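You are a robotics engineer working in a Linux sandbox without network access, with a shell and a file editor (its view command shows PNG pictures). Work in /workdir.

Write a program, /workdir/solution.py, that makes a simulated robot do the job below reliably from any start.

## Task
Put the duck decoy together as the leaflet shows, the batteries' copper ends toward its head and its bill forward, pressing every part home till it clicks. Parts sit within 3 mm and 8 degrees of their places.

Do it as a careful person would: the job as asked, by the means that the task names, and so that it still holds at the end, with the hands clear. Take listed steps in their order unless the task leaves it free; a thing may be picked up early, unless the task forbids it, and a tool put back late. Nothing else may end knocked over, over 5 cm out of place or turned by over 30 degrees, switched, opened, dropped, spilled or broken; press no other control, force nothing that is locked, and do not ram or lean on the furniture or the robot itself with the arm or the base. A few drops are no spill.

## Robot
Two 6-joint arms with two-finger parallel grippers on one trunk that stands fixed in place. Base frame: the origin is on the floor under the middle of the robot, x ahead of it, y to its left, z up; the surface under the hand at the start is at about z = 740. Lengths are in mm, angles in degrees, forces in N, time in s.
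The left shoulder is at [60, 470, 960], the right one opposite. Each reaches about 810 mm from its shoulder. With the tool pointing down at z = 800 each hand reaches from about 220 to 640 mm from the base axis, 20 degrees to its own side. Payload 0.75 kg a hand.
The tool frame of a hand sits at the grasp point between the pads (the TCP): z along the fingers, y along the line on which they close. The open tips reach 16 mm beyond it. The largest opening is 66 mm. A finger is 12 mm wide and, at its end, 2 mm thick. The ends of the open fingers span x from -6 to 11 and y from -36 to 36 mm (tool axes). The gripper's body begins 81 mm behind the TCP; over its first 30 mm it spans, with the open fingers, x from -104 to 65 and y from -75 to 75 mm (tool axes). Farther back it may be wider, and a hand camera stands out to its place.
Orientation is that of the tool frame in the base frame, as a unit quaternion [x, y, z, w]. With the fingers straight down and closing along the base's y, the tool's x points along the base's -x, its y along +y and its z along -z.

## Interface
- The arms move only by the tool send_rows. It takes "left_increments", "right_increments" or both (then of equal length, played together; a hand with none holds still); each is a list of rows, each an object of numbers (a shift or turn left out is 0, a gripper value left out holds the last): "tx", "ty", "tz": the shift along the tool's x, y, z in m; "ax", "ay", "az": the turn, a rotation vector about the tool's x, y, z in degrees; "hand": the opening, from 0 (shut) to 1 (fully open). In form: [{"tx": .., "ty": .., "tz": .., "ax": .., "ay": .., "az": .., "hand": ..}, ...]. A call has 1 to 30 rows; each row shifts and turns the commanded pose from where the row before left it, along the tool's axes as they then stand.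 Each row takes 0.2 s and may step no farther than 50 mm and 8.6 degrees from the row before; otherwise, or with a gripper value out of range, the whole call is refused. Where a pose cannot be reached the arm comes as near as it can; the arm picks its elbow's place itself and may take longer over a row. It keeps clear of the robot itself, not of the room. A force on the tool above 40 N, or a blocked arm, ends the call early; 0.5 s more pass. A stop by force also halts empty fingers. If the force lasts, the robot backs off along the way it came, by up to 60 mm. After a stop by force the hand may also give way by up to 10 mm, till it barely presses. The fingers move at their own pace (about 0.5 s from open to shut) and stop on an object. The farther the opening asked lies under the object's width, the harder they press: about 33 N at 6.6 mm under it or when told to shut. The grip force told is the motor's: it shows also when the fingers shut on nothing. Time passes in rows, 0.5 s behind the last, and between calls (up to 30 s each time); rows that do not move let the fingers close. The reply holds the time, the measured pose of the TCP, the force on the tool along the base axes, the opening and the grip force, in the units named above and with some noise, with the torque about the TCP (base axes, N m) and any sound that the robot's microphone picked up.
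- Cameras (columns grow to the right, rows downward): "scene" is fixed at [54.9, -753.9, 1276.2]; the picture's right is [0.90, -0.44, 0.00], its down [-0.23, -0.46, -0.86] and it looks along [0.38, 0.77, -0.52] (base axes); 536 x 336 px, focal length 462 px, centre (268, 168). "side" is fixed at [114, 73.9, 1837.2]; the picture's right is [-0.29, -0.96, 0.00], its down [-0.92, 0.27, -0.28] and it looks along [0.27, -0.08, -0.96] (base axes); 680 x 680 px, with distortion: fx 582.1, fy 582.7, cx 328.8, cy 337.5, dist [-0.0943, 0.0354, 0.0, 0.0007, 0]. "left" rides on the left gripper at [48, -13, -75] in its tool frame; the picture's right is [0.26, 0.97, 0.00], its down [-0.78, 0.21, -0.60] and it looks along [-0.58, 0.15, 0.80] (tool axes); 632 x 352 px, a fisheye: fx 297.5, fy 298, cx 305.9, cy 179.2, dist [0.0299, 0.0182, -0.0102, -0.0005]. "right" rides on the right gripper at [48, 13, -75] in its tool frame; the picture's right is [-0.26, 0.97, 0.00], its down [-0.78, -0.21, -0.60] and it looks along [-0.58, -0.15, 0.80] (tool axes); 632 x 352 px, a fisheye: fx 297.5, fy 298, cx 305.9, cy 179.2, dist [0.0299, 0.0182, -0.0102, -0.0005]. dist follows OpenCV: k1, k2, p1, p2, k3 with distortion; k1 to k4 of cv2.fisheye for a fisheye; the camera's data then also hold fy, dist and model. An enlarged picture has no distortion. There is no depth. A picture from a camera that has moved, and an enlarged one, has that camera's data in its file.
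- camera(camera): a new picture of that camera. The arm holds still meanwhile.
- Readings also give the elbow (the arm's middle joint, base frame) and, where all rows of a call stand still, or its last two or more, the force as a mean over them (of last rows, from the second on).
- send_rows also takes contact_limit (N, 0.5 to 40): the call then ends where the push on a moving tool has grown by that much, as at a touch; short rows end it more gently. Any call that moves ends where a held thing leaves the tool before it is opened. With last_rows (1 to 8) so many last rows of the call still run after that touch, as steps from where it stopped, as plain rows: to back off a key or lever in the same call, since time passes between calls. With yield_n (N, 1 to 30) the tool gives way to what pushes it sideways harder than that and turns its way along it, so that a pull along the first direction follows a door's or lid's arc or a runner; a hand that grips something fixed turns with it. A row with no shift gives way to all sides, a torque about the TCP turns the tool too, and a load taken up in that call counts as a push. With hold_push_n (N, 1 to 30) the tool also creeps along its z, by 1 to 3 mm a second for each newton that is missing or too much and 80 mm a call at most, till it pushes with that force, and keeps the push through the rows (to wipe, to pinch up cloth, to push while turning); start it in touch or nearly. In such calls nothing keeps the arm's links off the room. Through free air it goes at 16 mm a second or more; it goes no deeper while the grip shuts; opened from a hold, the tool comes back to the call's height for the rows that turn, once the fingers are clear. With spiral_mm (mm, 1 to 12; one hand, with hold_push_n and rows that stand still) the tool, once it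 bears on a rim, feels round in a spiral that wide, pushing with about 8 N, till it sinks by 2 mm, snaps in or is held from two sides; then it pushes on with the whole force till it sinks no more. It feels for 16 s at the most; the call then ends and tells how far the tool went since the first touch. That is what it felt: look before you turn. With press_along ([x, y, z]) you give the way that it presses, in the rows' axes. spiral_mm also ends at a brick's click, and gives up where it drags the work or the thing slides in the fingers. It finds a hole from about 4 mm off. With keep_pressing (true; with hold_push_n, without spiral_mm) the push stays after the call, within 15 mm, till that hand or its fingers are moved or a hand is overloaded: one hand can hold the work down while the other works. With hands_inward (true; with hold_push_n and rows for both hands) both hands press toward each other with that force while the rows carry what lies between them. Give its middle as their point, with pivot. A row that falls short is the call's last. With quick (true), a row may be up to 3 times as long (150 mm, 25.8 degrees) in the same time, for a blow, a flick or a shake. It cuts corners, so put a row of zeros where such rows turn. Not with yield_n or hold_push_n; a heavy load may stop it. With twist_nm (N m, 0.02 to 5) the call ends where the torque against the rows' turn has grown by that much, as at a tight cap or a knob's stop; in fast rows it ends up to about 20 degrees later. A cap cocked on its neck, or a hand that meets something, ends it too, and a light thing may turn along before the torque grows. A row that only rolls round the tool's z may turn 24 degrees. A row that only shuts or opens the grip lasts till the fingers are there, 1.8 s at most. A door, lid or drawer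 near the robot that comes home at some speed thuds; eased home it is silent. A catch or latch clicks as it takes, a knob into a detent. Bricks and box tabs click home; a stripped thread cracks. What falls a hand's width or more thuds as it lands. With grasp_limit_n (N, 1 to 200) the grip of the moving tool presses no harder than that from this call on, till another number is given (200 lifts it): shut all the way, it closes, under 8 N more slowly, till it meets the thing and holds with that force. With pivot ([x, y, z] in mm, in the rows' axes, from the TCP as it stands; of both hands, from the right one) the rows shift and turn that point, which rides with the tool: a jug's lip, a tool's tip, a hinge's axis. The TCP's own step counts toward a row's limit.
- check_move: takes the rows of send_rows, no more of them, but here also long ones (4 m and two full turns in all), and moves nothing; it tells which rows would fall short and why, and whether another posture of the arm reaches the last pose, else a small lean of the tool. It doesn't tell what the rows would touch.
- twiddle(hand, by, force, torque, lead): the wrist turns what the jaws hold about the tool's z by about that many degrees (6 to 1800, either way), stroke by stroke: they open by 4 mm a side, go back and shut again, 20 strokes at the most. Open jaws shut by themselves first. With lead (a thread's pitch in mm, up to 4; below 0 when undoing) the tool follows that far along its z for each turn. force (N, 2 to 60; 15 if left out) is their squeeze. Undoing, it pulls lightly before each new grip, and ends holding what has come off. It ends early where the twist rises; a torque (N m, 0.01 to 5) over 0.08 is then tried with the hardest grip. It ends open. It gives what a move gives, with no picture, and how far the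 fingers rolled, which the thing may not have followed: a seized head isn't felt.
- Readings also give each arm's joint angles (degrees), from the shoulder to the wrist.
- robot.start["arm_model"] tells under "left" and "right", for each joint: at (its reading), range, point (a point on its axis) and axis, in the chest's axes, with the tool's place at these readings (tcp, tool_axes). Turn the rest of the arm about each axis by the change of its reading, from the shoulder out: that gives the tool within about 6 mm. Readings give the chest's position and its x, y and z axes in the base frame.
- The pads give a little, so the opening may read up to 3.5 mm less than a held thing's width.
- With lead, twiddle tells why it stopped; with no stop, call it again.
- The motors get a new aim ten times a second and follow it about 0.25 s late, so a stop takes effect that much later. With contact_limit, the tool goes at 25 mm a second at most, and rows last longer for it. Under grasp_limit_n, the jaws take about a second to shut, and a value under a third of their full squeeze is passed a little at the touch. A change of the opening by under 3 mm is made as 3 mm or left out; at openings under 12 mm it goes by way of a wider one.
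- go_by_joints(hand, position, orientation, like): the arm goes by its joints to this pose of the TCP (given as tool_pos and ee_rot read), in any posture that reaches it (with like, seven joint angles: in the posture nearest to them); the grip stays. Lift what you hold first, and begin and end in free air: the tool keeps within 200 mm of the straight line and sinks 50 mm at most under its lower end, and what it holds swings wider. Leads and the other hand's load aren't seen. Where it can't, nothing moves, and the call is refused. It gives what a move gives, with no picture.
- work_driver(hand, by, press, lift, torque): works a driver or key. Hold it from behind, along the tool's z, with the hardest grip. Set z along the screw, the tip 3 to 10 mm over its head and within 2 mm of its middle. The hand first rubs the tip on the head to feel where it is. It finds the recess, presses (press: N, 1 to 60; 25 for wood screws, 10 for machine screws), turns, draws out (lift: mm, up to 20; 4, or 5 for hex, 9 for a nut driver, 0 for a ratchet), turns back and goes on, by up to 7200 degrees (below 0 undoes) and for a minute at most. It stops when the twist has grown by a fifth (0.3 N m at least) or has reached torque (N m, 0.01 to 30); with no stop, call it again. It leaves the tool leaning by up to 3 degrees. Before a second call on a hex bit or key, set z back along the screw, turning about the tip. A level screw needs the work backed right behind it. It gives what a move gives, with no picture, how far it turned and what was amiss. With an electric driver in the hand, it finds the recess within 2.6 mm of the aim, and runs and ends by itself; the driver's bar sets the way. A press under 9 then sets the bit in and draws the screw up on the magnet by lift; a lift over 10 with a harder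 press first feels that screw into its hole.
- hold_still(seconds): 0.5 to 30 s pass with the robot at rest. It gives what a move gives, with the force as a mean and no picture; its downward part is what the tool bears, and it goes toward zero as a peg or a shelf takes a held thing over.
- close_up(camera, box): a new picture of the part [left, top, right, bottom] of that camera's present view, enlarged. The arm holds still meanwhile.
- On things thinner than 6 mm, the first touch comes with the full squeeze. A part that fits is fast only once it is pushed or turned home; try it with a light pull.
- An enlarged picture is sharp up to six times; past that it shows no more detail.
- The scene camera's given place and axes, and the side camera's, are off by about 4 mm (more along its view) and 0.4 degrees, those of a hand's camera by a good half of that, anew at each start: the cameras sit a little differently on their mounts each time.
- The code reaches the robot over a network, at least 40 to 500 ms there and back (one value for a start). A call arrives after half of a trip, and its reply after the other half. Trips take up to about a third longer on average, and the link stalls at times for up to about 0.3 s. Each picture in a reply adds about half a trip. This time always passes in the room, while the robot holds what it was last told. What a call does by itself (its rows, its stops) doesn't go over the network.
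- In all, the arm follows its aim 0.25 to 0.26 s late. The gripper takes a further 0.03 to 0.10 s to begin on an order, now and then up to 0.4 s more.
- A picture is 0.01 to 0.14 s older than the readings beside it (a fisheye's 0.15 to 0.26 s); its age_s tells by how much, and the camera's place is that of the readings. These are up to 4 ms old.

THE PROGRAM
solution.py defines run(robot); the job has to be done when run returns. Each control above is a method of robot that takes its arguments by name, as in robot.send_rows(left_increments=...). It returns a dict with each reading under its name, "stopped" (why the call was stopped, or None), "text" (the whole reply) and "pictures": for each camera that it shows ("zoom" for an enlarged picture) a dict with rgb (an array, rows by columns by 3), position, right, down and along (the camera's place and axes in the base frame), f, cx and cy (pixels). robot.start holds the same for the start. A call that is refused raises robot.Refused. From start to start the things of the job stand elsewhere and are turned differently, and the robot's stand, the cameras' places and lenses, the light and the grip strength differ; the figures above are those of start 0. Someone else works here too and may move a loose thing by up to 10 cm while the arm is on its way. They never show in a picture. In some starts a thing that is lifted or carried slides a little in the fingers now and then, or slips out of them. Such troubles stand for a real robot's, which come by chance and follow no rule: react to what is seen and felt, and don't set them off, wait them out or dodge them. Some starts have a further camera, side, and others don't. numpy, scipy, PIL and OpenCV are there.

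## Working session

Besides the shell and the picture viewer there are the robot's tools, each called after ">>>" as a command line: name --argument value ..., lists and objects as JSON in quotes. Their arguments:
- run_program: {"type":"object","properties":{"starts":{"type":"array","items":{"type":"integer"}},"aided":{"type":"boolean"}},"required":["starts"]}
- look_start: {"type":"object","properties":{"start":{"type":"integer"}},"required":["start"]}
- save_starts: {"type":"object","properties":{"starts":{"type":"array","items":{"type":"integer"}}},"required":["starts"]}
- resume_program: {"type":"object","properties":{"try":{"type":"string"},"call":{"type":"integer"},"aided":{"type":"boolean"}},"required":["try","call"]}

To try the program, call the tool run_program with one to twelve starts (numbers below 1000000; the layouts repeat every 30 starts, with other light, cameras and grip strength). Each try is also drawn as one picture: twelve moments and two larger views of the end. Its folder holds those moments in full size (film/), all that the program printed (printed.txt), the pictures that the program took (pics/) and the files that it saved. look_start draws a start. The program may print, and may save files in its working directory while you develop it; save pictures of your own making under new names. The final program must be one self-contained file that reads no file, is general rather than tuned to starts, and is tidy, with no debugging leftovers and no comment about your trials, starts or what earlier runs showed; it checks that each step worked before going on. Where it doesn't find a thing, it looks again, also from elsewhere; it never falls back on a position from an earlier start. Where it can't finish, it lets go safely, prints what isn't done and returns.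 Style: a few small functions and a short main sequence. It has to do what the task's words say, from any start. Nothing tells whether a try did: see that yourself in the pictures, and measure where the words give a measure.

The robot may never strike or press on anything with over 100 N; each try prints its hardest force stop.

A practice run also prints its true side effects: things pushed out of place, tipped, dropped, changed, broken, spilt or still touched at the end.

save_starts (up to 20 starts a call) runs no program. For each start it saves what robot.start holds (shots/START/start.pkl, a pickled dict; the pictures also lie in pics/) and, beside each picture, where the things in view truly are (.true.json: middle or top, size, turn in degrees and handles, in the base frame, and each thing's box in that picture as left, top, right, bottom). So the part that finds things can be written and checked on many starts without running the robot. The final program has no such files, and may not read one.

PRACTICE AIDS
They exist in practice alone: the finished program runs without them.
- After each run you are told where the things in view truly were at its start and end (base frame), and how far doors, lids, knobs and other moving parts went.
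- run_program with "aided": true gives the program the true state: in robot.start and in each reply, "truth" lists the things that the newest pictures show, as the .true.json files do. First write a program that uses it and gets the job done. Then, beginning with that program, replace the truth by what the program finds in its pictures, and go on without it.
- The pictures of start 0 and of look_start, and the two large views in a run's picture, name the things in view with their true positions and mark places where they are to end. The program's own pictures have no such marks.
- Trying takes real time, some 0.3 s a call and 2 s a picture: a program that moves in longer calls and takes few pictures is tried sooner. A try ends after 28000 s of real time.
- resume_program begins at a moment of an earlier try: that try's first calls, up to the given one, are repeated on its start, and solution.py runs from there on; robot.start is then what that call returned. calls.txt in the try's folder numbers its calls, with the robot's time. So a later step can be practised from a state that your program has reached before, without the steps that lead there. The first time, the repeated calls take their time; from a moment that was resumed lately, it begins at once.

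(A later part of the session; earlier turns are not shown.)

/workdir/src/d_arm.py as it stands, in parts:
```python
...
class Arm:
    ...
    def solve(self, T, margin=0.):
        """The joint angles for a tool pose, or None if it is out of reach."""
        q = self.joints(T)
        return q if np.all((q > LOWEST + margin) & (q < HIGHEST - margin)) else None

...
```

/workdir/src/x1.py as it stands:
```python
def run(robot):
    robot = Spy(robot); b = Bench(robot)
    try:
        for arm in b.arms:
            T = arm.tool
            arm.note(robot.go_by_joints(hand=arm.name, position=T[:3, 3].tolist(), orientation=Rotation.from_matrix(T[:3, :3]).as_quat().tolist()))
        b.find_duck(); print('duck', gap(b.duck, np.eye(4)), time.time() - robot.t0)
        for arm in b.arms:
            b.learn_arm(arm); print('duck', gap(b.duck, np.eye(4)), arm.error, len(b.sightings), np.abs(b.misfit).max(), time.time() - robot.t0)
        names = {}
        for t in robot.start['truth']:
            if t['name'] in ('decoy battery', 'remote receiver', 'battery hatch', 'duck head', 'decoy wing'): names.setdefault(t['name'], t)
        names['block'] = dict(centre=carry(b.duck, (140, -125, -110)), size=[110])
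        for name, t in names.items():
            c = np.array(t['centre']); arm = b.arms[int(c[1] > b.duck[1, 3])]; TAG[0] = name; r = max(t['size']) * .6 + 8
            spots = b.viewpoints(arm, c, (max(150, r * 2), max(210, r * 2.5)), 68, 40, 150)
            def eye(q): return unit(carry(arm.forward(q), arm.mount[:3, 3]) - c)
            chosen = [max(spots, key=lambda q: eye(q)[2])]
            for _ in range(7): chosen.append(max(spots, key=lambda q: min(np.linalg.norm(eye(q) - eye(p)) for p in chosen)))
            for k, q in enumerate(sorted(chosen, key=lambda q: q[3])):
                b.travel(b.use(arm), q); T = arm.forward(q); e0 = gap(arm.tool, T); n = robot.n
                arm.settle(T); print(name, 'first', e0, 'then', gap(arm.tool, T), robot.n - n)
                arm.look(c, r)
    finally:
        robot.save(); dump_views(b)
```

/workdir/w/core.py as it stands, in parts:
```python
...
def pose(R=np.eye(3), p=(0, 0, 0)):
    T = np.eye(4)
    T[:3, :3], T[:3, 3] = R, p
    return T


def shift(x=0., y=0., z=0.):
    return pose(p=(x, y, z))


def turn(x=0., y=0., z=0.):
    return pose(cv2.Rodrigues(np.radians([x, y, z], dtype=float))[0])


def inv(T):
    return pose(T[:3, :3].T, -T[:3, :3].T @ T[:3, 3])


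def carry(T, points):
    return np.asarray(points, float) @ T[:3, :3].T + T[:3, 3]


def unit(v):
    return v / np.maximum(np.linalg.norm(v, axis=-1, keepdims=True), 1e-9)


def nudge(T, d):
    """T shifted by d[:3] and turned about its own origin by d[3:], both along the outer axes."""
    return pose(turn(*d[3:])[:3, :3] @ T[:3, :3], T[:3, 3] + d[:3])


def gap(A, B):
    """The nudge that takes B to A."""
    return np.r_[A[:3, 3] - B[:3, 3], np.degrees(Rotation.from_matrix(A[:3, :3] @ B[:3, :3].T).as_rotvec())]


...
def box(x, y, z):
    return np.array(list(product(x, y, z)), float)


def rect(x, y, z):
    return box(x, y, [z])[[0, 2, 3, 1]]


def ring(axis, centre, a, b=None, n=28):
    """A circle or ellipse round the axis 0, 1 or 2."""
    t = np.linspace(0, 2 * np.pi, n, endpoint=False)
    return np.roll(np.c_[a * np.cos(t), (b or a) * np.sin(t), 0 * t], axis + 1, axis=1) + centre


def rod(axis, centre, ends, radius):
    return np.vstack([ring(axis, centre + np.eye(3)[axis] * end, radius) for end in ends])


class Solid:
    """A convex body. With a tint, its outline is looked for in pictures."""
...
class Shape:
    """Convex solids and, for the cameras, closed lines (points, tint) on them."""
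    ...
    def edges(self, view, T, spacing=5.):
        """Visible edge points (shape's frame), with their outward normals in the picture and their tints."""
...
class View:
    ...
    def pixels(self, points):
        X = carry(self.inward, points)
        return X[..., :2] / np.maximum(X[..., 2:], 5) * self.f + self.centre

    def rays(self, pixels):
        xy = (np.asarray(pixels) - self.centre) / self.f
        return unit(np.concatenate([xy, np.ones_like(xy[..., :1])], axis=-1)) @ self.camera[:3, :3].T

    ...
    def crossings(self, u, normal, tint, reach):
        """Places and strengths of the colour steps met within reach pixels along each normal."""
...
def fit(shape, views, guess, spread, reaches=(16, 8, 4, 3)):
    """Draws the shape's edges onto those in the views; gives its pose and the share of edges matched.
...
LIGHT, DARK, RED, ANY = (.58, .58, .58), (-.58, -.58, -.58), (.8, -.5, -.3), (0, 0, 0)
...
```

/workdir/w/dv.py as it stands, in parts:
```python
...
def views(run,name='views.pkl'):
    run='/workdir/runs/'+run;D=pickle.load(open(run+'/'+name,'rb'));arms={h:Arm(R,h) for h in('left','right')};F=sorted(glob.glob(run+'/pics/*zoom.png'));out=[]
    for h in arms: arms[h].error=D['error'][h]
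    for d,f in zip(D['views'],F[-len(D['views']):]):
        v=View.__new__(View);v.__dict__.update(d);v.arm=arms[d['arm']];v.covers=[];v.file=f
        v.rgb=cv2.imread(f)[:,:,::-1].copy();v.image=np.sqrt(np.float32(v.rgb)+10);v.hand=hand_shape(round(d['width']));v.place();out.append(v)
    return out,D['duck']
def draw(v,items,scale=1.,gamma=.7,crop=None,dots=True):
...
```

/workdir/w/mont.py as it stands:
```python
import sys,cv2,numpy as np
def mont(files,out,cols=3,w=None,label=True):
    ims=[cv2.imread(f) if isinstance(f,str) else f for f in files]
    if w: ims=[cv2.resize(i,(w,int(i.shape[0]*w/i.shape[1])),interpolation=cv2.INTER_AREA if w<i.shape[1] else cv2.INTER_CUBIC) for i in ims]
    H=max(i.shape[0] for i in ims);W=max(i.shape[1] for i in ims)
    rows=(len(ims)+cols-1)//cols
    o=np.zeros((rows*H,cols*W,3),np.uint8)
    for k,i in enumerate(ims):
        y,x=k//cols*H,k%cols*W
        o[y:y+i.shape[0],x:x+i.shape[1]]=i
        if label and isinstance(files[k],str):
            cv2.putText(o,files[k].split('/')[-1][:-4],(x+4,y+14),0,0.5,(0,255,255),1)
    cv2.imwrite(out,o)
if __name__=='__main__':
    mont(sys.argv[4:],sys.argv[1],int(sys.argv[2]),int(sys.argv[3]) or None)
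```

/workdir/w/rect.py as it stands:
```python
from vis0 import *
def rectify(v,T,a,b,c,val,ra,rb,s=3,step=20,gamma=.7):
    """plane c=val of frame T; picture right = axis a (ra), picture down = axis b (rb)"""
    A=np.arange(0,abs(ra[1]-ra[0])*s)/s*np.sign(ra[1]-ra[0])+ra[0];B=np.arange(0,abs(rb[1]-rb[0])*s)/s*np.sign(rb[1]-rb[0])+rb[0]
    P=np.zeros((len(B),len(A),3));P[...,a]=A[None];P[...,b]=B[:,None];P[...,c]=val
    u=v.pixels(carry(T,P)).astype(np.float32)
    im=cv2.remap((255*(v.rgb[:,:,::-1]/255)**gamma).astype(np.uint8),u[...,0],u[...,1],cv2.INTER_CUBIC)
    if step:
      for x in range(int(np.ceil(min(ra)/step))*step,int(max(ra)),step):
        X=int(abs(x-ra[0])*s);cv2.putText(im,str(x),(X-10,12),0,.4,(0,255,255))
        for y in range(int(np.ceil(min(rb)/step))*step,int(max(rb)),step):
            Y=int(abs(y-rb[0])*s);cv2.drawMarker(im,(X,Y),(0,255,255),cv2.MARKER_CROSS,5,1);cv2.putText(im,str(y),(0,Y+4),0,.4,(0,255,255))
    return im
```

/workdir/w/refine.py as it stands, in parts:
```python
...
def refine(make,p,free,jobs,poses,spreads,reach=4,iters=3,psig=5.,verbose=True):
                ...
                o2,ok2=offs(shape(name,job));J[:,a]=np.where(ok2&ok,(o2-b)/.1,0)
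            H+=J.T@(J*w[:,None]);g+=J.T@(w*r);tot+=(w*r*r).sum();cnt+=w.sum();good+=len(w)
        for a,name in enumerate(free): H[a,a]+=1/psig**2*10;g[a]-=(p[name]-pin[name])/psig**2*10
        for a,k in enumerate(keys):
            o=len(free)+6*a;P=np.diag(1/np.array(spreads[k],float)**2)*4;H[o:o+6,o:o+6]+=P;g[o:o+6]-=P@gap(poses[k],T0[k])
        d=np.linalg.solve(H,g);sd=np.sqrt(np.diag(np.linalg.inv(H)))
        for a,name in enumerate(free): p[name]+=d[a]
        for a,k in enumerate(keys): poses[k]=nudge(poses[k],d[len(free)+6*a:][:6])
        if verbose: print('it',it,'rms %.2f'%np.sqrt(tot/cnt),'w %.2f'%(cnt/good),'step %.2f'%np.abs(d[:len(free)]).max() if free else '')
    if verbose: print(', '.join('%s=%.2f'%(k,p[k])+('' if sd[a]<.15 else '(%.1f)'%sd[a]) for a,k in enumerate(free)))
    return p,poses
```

View /workdir/w/a.png

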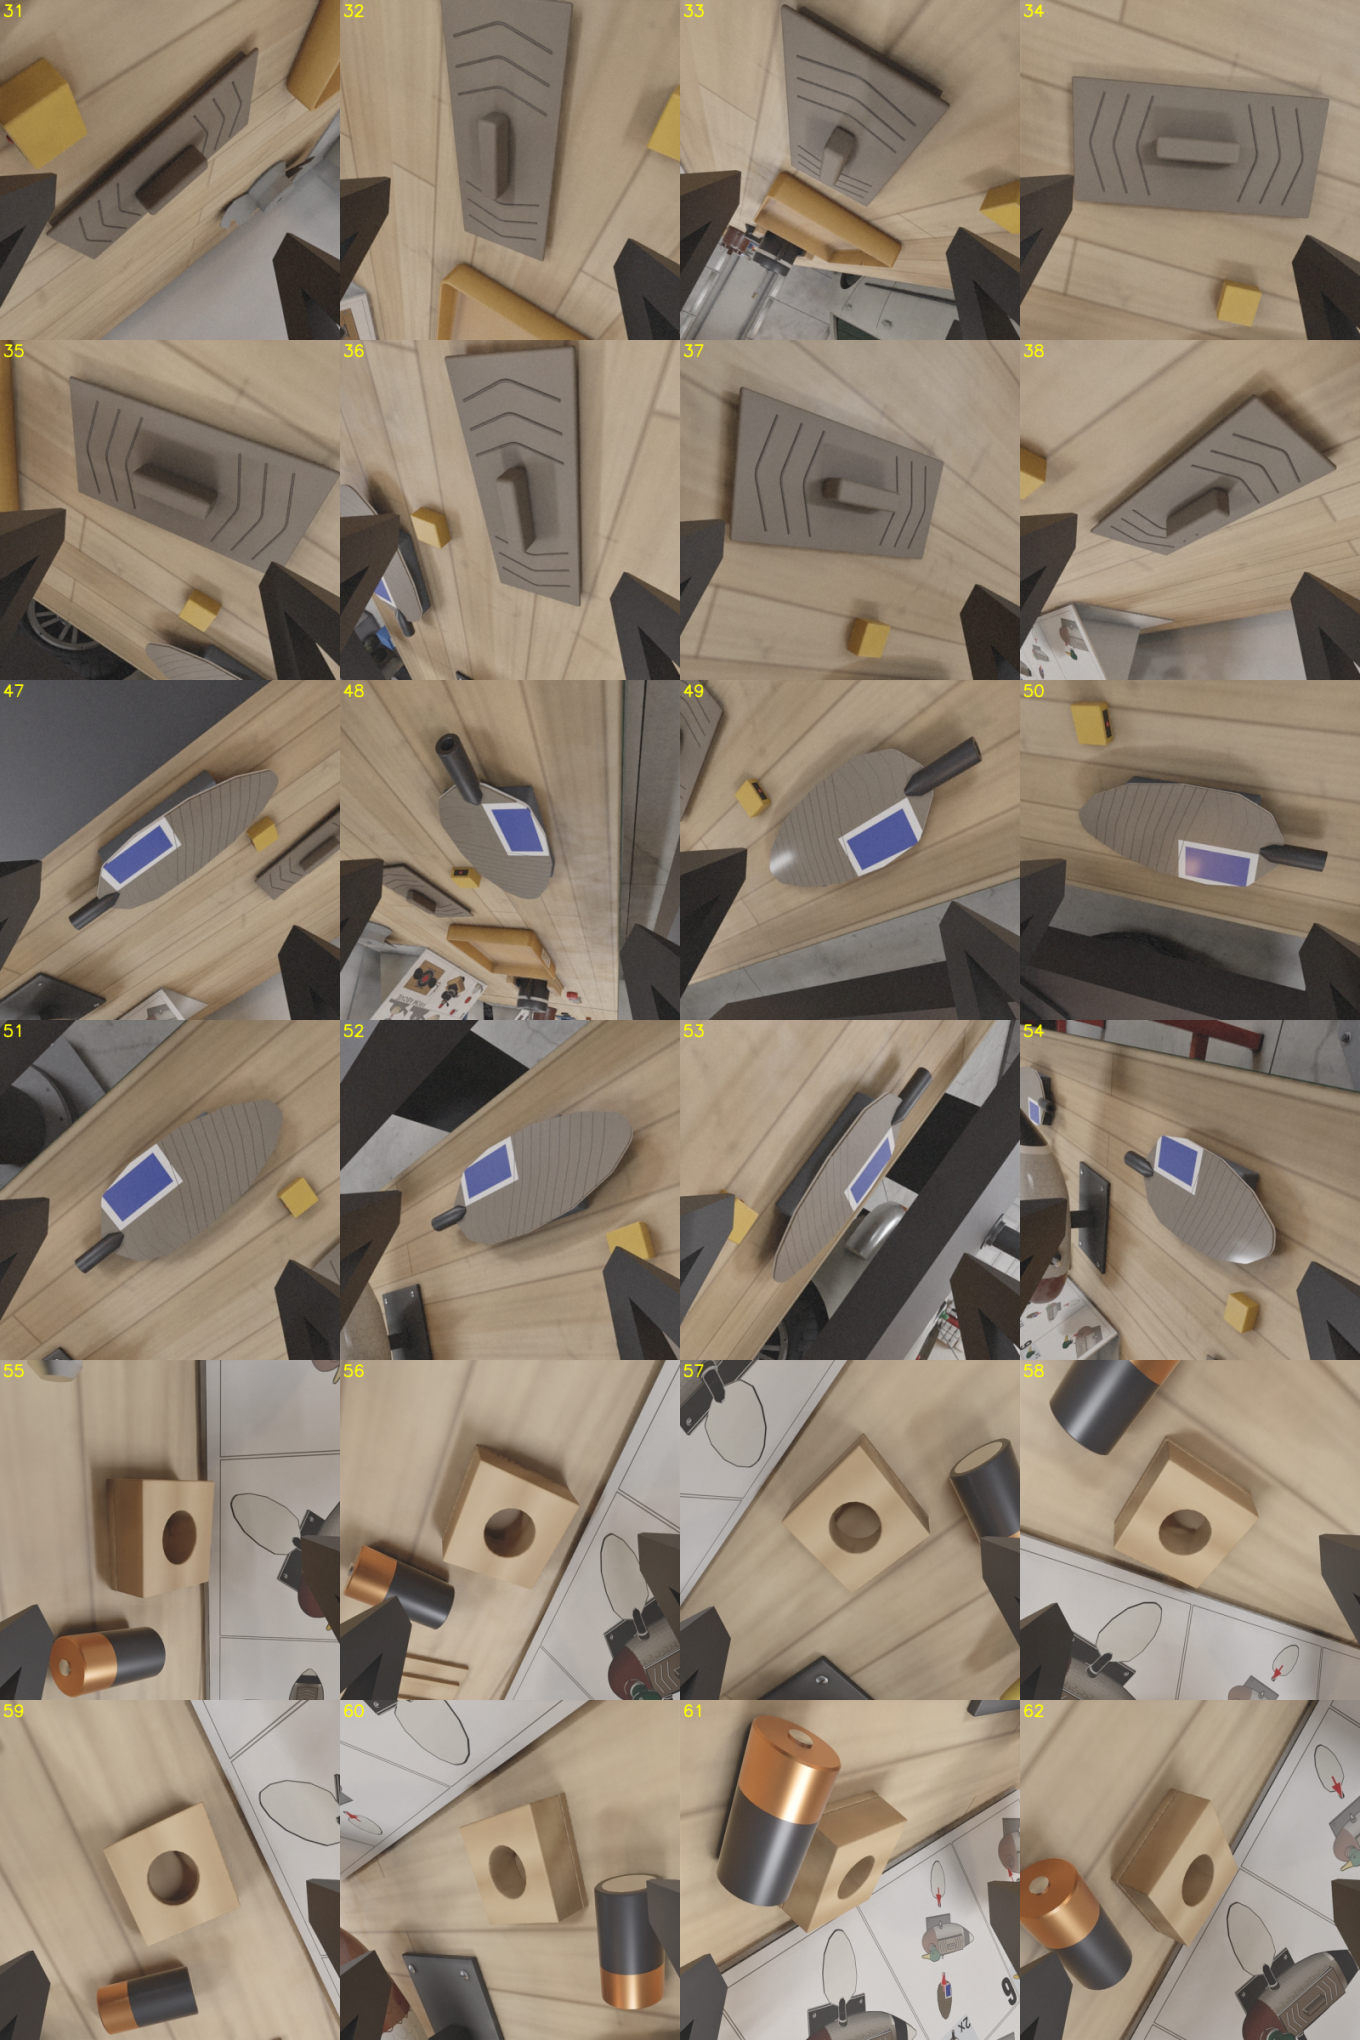

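View /workdir/w/b.png

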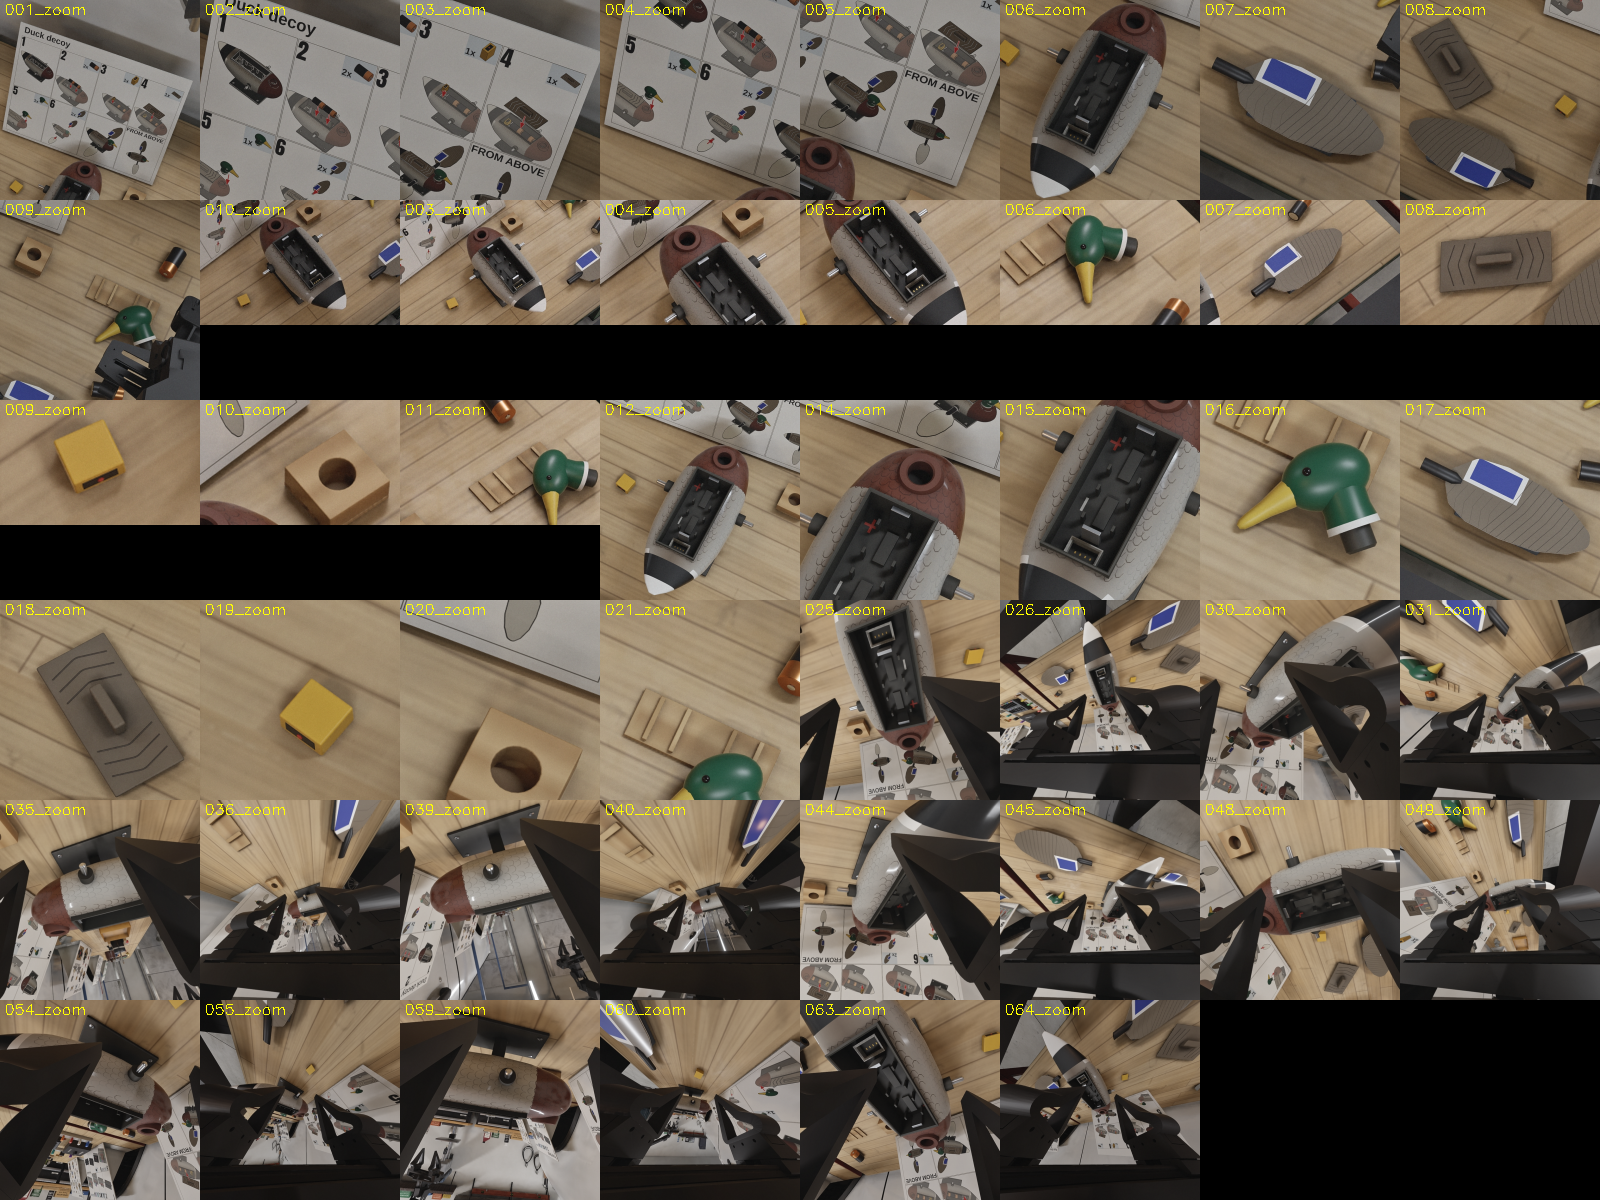

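```bash
cd /workdir/w; cat > ref2.py <<'EOF'
from dv import *
from scipy.spatial import cKDTree
from mont import mont
def refine(make,p,free,V,T,spread,reaches=(12,8,5,4,3,3),own=None):
    """one pose T for all views, plus a small own shift for each view"""
    p=dict(p);pin=dict(p);T0=T;own=own if own is not None else [np.zeros(6) for v in V]
    for reach in reaches:
        m=len(free);n=m+6+6*len(V);H=np.zeros((n,n));g=np.zeros(n);tot=cnt=good=0
        S=make(p);SS=[make({**p,k:p[k]+.1}) for k in free]
        for j,v in enumerate(V):
            Tv=nudge(T,own[j]);X,nm,tint=S.edges(v,Tv)
            if not len(X): continue
            u=v.pixels(carry(Tv,X));at,st=v.crossings(u,nm,tint,reach+3)
            like=st*np.exp(-.5*(at/(reach*.5))**2);k=like.argmax(1);i=np.arange(len(k));w=like[i,k];r=at[i,k]
            J=np.zeros((len(X),n));sl=np.transpose([((v.pixels(carry(nudge(Tv,d),X))-u)*nm).sum(1)*100 for d in np.eye(6)/100]);J[:,m:m+6]=sl;J[:,m+6+6*j:m+12+6*j]=sl
            def offs(S2):
                X2,n2,t2=S2.edges(v,Tv,1.);u2=v.pixels(carry(Tv,X2))
                d,j=cKDTree(np.c_[u2,n2*6,t2*9]).query(np.c_[u,nm*6,tint*9]);return ((u2[j]-u)*n2[j]).sum(1),d<4
            b,ok=offs(S)
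            for a in range(m):
                o2,ok2=offs(SS[a]);J[:,a]=np.where(ok2&ok,(o2-b)/.1,0)
            w=w/max(1,reach/3)**2/4
            H+=J.T@(J*w[:,None]);g+=J.T@(w*r);tot+=(w*r*r).sum();cnt+=w.sum();good+=len(w)
        P=np.r_[[1/3**2]*m,1/np.array(spread,float)**2,np.tile([1/.3**2]*3+[1/.1**2]*3,len(V))]
        cur=np.r_[[p[k]-pin[k] for k in free],gap(T,T0),np.ravel(own)]
        d=np.linalg.solve(H+np.diag(P),g-P*cur);sd=np.sqrt(np.diag(np.linalg.inv(H+np.diag(P))))
        for a,k in enumerate(free): p[k]+=d[a]
        T=nudge(T,d[m:m+6]);own=[o+x for o,x in zip(own,d[m+6:].reshape(-1,6))]
    print('rms %.2f'%np.sqrt(tot/cnt),'pose',gap(T,np.eye(4)),'own',np.std(own,0)[:3])
    print(', '.join('%s=%.2f'%(k,p[k])+('' if sd[a]<.2 else '(%.1f)'%sd[a]) for a,k in enumerate(free)))
    return p,T,own
def sheet(S,V,T,own,name='a.png',cols=4,w=450):
    mont([draw(v,[(S,nudge(T,o))]) for v,o in zip(V,own)],name,cols,w)
def tri(pairs):
    A=np.zeros((3,3));b=np.zeros(3)
    for v,u in pairs:
        d=v.rays(np.array(u,float));M=np.eye(3)-np.outer(d,d);A+=M;b+=M@v.eye
    X=np.linalg.solve(A,b);return X,[np.linalg.norm(v.pixels(X)-u).round(1) for v,u in pairs]
COPPER,YELLOW,GREEN,BLUE=(.8,-.2,-.6),(.45,.35,-.8),(-.75,.65,.1),(-.6,-.6,.5)
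EOF
cat > t9.py <<'EOF'
from ref2 import *
V,D=views('012_start0');print(gap(D,np.eye(4)))
def bat(p):
    r=p['r']
    return Shape([Solid(np.vstack([rod(0,(0,0,0),(p['a']+p['c'],p['s']),r),ring(0,(p['a'],0,0),r-p['c'])]),DARK),Solid(np.vstack([rod(0,(0,0,0),(p['s'],p['b']-p['c']),r),ring(0,(p['b'],0,0),r-p['c'])]),COPPER)],[(ring(0,(p['a']-.1,0,0),p['m']),LIGHT),(ring(0,(p['n'],0,0),p['nr']),ANY)])
W=[v for v in V if v.tag=='decoy battery']
p=dict(r=13,a=-25,b=23.5,s=7,c=.8,m=10,n=25,nr=3.3)
T=shift(491,-312,753)@turn(z=-63)
T,m=max((fit(bat(p),W,T@turn(z=a),[5,5,5,3,3,3],(30,16,8,4)) for a in(0,180)),key=lambda r:r[1]);print(m)
p,T,own=refine(bat,p,['r','b','s','c','m','n','nr'],W,T,[5,5,5,3,3,3])
ims=[draw(v,[(bat(p),nudge(T,o))]) for v,o in zip(W,own)][::2]
# head: rough points
H={k:V[k] for k in range(39,47)};s=632/400
def px(k,x,y): return H[k],((x%400)*s,(y%400)*s)
print('bill',tri([px(39,325,980),px(40,630,855),px(41,1108,1054),px(42,1475,853),px(43,86,1284),px(45,902,1360)]))
print('peg',tri([px(39,105,945),px(41,945,852),px(46,1366,1293)]))
print('eye',tri([px(40,692,1036),px(41,947,1071),px(42,1469,1049),px(43,239,1377),px(45,999,1316)]))
W=[v for v in V if v.tag=='battery hatch']
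def hatch(p):
    lines=[(rect((-p['a'],p['a']),(-p['b'],p['b']),p['t']),ANY),(rect((-p['ha'],p['ha']),(-p['hb'],p['hb']),p['h']),ANY)]
    for s in(1,-1):
        for k in range(3):
            x=p['c']+k*p['d'];e=p['e'];y=p['cy'];w=p['w']
            lines.append((np.array([(s*(x-w),y,p['cz']),(s*(x+e-w),0,p['cz']),(s*(x-w),-y,p['cz']),(s*(x+w),-y,p['cz']),(s*(x+e+w),0,p['cz']),(s*(x+w),y,p['cz'])]),DARK))
    return Shape([Solid(box((-p['a'],p['a']),(-p['b'],p['b']),(0,p['t']-.1))),Solid(box((-p['ha'],p['ha']),(-p['hb'],p['hb']),(p['t'],p['h']-.1))),Solid(box((-p['la'],p['la']),(-p['lb'],p['lb']),(-5,0)))],lines)
p=dict(a=75,b=35,t=3,ha=22,hb=6,h=20,c=27,d=14,e=8,cy=28,w=.6,cz=3.3,la=70,lb=30)
T=shift(474,384,745)@turn(z=102)
T,m=fit(hatch(p),W,T,[5,5,5,3,3,3]);print(m)
p,T,own=refine(hatch,p,['a','b','ha','hb','h','c','d','e','cy','w','cz'],W,T,[5,5,5,3,3,3],(16,12,12,8,5,4,3,3))
ims+=[draw(v,[(hatch(p),nudge(T,o))]) for v,o in zip(W,own)][::2]
mont(ims,'a.png',4,450)
EOF
python3 t9.py
```

```text
[428.69  -6.97 865.42   0.     0.    -0.12]
0.682944876063633
rms 0.61 pose [ 494.69 -314.4   752.01   -0.43    0.27  -62.76] own [0.18 0.25 0.25]
r=12.88, b=23.51, s=6.96, c=0.60, m=10.02, n=24.78, nr=3.53
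bill (array([ 428.06, -128.22,  758.71]), [np.float64(0.0), np.float64(0.6), np.float64(4.3), np.float64(1.1), np.float64(1.1), np.float64(2.7)])
peg (array([ 389.1 , -204.67,  756.5 ]), [np.float64(7.4), np.float64(5.6), np.float64(2.4)])
eye (array([ 449.42, -183.17,  777.3 ]), [np.float64(0.4), np.float64(1.1), np.float64(0.3), np.float64(1.2), np.float64(0.2)])
0.44003690036900367
rms 0.53 pose [481.08 382.08 746.81  -0.06  -0.49 102.46] own [0.22 0.37 0.24]
a=74.91, b=34.91, ha=23.36, hb=5.72, h=18.22, c=28.04, d=14.03, e=8.92, cy=28.21, w=0.83, cz=3.72
```

View /workdir/w/a.png

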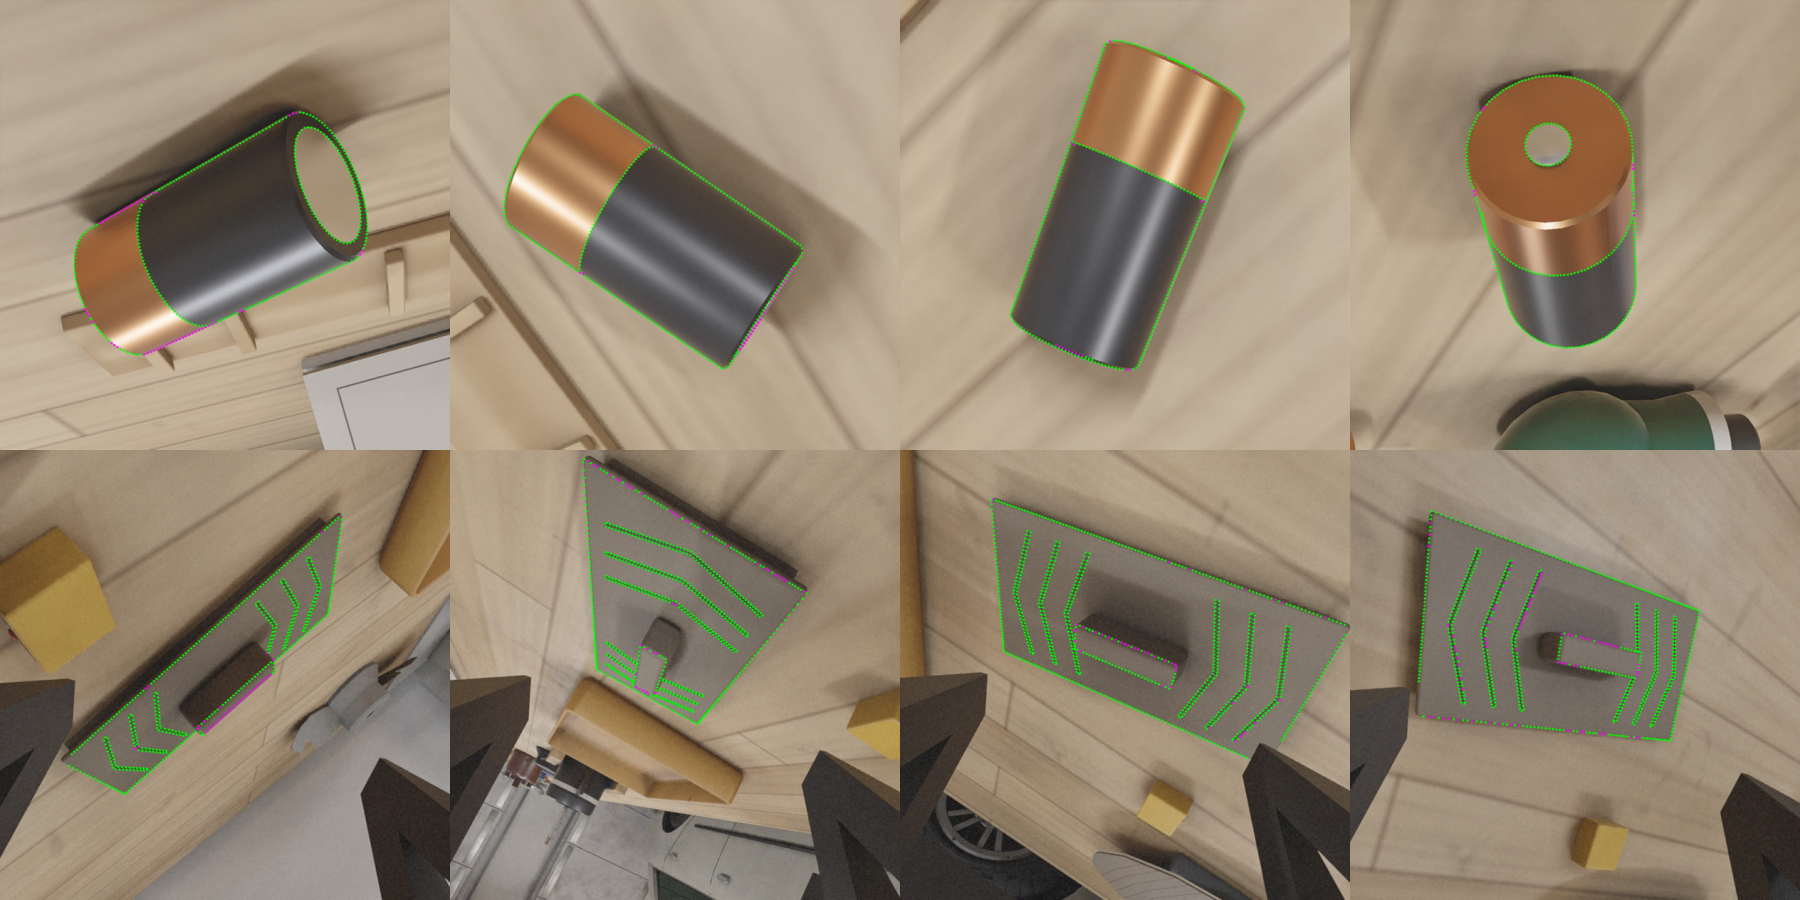

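```bash
cd /workdir/w; cat > t10.py <<'EOF'
from ref2 import *
V,D=views('012_start0')
def egg(c,r,tilt=0):
    P=np.vstack([ring(0,(np.sin(a),0,0),np.cos(a)) for a in np.radians(np.arange(-84,85,12))])
    return carry(shift(*c)@turn(y=tilt),P*r)
def head(p):
    globals().update(p)
    return Shape([Solid(egg((sx,0,sz),(sa,sb,sc),st),GREEN),Solid(np.r_[ring(2,(0,0,ct),n0),ring(2,(nx,0,32),n1)],GREEN),Solid(rod(2,(0,0,0),(0,ct),cr),LIGHT),
      Solid(np.r_[rod(2,(0,0,0),(-pl+pc,0),pr),ring(2,(0,0,-pl),pr-pc)],DARK),Solid(np.r_[ring(0,(26,0,bz0),b0y,b0z),ring(0,(bx,0,bz1),b1y,b1z),ring(0,(bx+3,0,bz1-.5),b2y,b2z)],YELLOW)],
      [(ring(1,(ex,s*ey,ez),er),DARK) for s in(1,-1)])
W=[v for v in V if v.tag=='duck head']
p=dict(sx=6,sz=40,sa=28,sb=19.5,sc=21,st=0,ct=4,n0=15.5,nx=3,n1=14,cr=17,pl=17,pc=2,pr=10.5,bz0=37,b0y=11,b0z=10,bx=72,bz1=25,b1y=8,b1z=4,b2y=4,b2z=2,ex=21,ey=17,ez=45,er=2.8)
T=pose(np.array([[0,1,0],[0,0,1],[1,0,0.]]).T,(406,-204.5,757))
T,m=fit(head(p),W,T,[5,5,5,3,3,3],(30,16,8));print(m)
p,T,own=refine(head,p,list(p),W,T,[5,5,5,3,3,3],(24,16,12,12,8,8,5,4,3,3))
p,T,own=refine(head,p,list(p),W,T,[5,5,5,3,3,3],(8,5,4,3,3),own)
pickle.dump((p,T,own),open('headp.pkl','wb'))
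sheet(head(p),W,T,own)
EOF
time python3 t10.py
```

```text
0.45282357067695544
rms 0.77 pose [ 404.07 -203.3   757.2    65.93   68.67   72.27] own [0.06 0.14 0.15]
sx=6.23, sz=40.15, sa=31.19, sb=20.30, sc=22.64, st=0.60(0.3), ct=5.05, n0=17.51, nx=-0.14(0.2), n1=14.58(0.2), cr=18.33, pl=15.99, pc=2.04, pr=10.89, bz0=39.41, b0y=12.31(0.2), b0z=11.14, bx=70.76(0.2), bz1=28.09, b1y=4.42, b1z=3.92, b2y=2.21(0.4), b2z=2.06(0.3), ex=18.06, ey=17.84, ez=46.98, er=2.93
rms 0.77 pose [ 404.07 -203.3   757.2    65.94   68.7    72.29] own [0.06 0.14 0.15]
sx=6.20, sz=40.16, sa=31.20, sb=20.31, sc=22.65, st=0.58(0.3), ct=5.05, n0=17.52, nx=-0.22(0.3), n1=14.52(0.2), cr=18.33, pl=15.99, pc=2.04, pr=10.89, bz0=39.43, b0y=12.33(0.2), b0z=11.14, bx=70.76(0.2), bz1=28.13, b1y=4.40, b1z=3.92, b2y=2.17(0.4), b2z=2.05(0.3), ex=17.98, ey=17.76, ez=46.99, er=2.99
real	1m17.760s
user	2m13.851s
sys	0m17.918s
```

View /workdir/w/a.png

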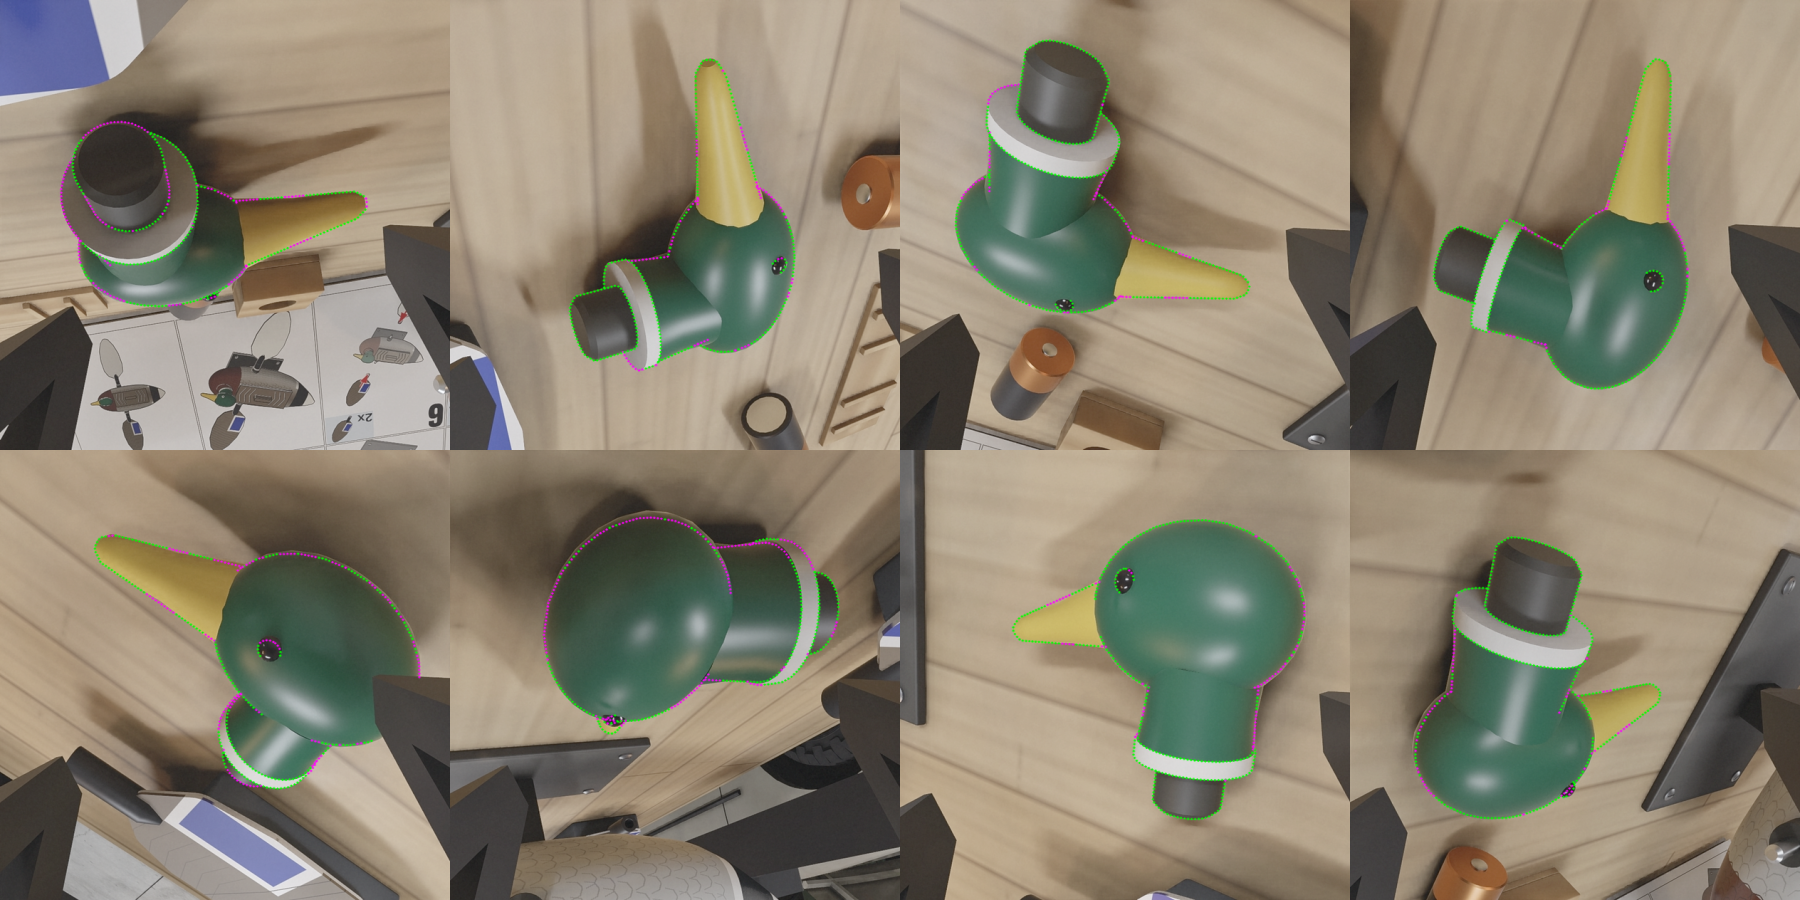

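```bash
cd /workdir/w; cat > t11.py <<'EOF'
from ref2 import *
from rect import rectify
V,D=views('012_start0')
W=[v for v in V if v.tag=='decoy wing']
s=632/340
def px(k,x,y): return V[k],((x%340)*s,(y%340)*s)
print('mouth',tri([px(48,447,745),px(47,72,922),px(49,976,748),px(50,1326,861),px(51,80,1267)]))
T=shift(321,128,758)
top=max(W,key=lambda v:unit(v.eye-[320,240,760])[2]);print(V.index(top))
a=rectify(top,T,1,0,2,1.5,(-15,235),(55,-55),6,10)
k=47;b=rectify(V[k],T,1,0,2,1.5,(-15,235),(55,-55),6,10)
cv2.imwrite('a.png',np.vstack([a,b]))
EOF
python3 t11.py
```

```text
mouth (array([322.82, 127.62, 758.46]), [np.float64(3.7), np.float64(3.4), np.float64(3.3), np.float64(1.7), np.float64(0.3)])
51
```

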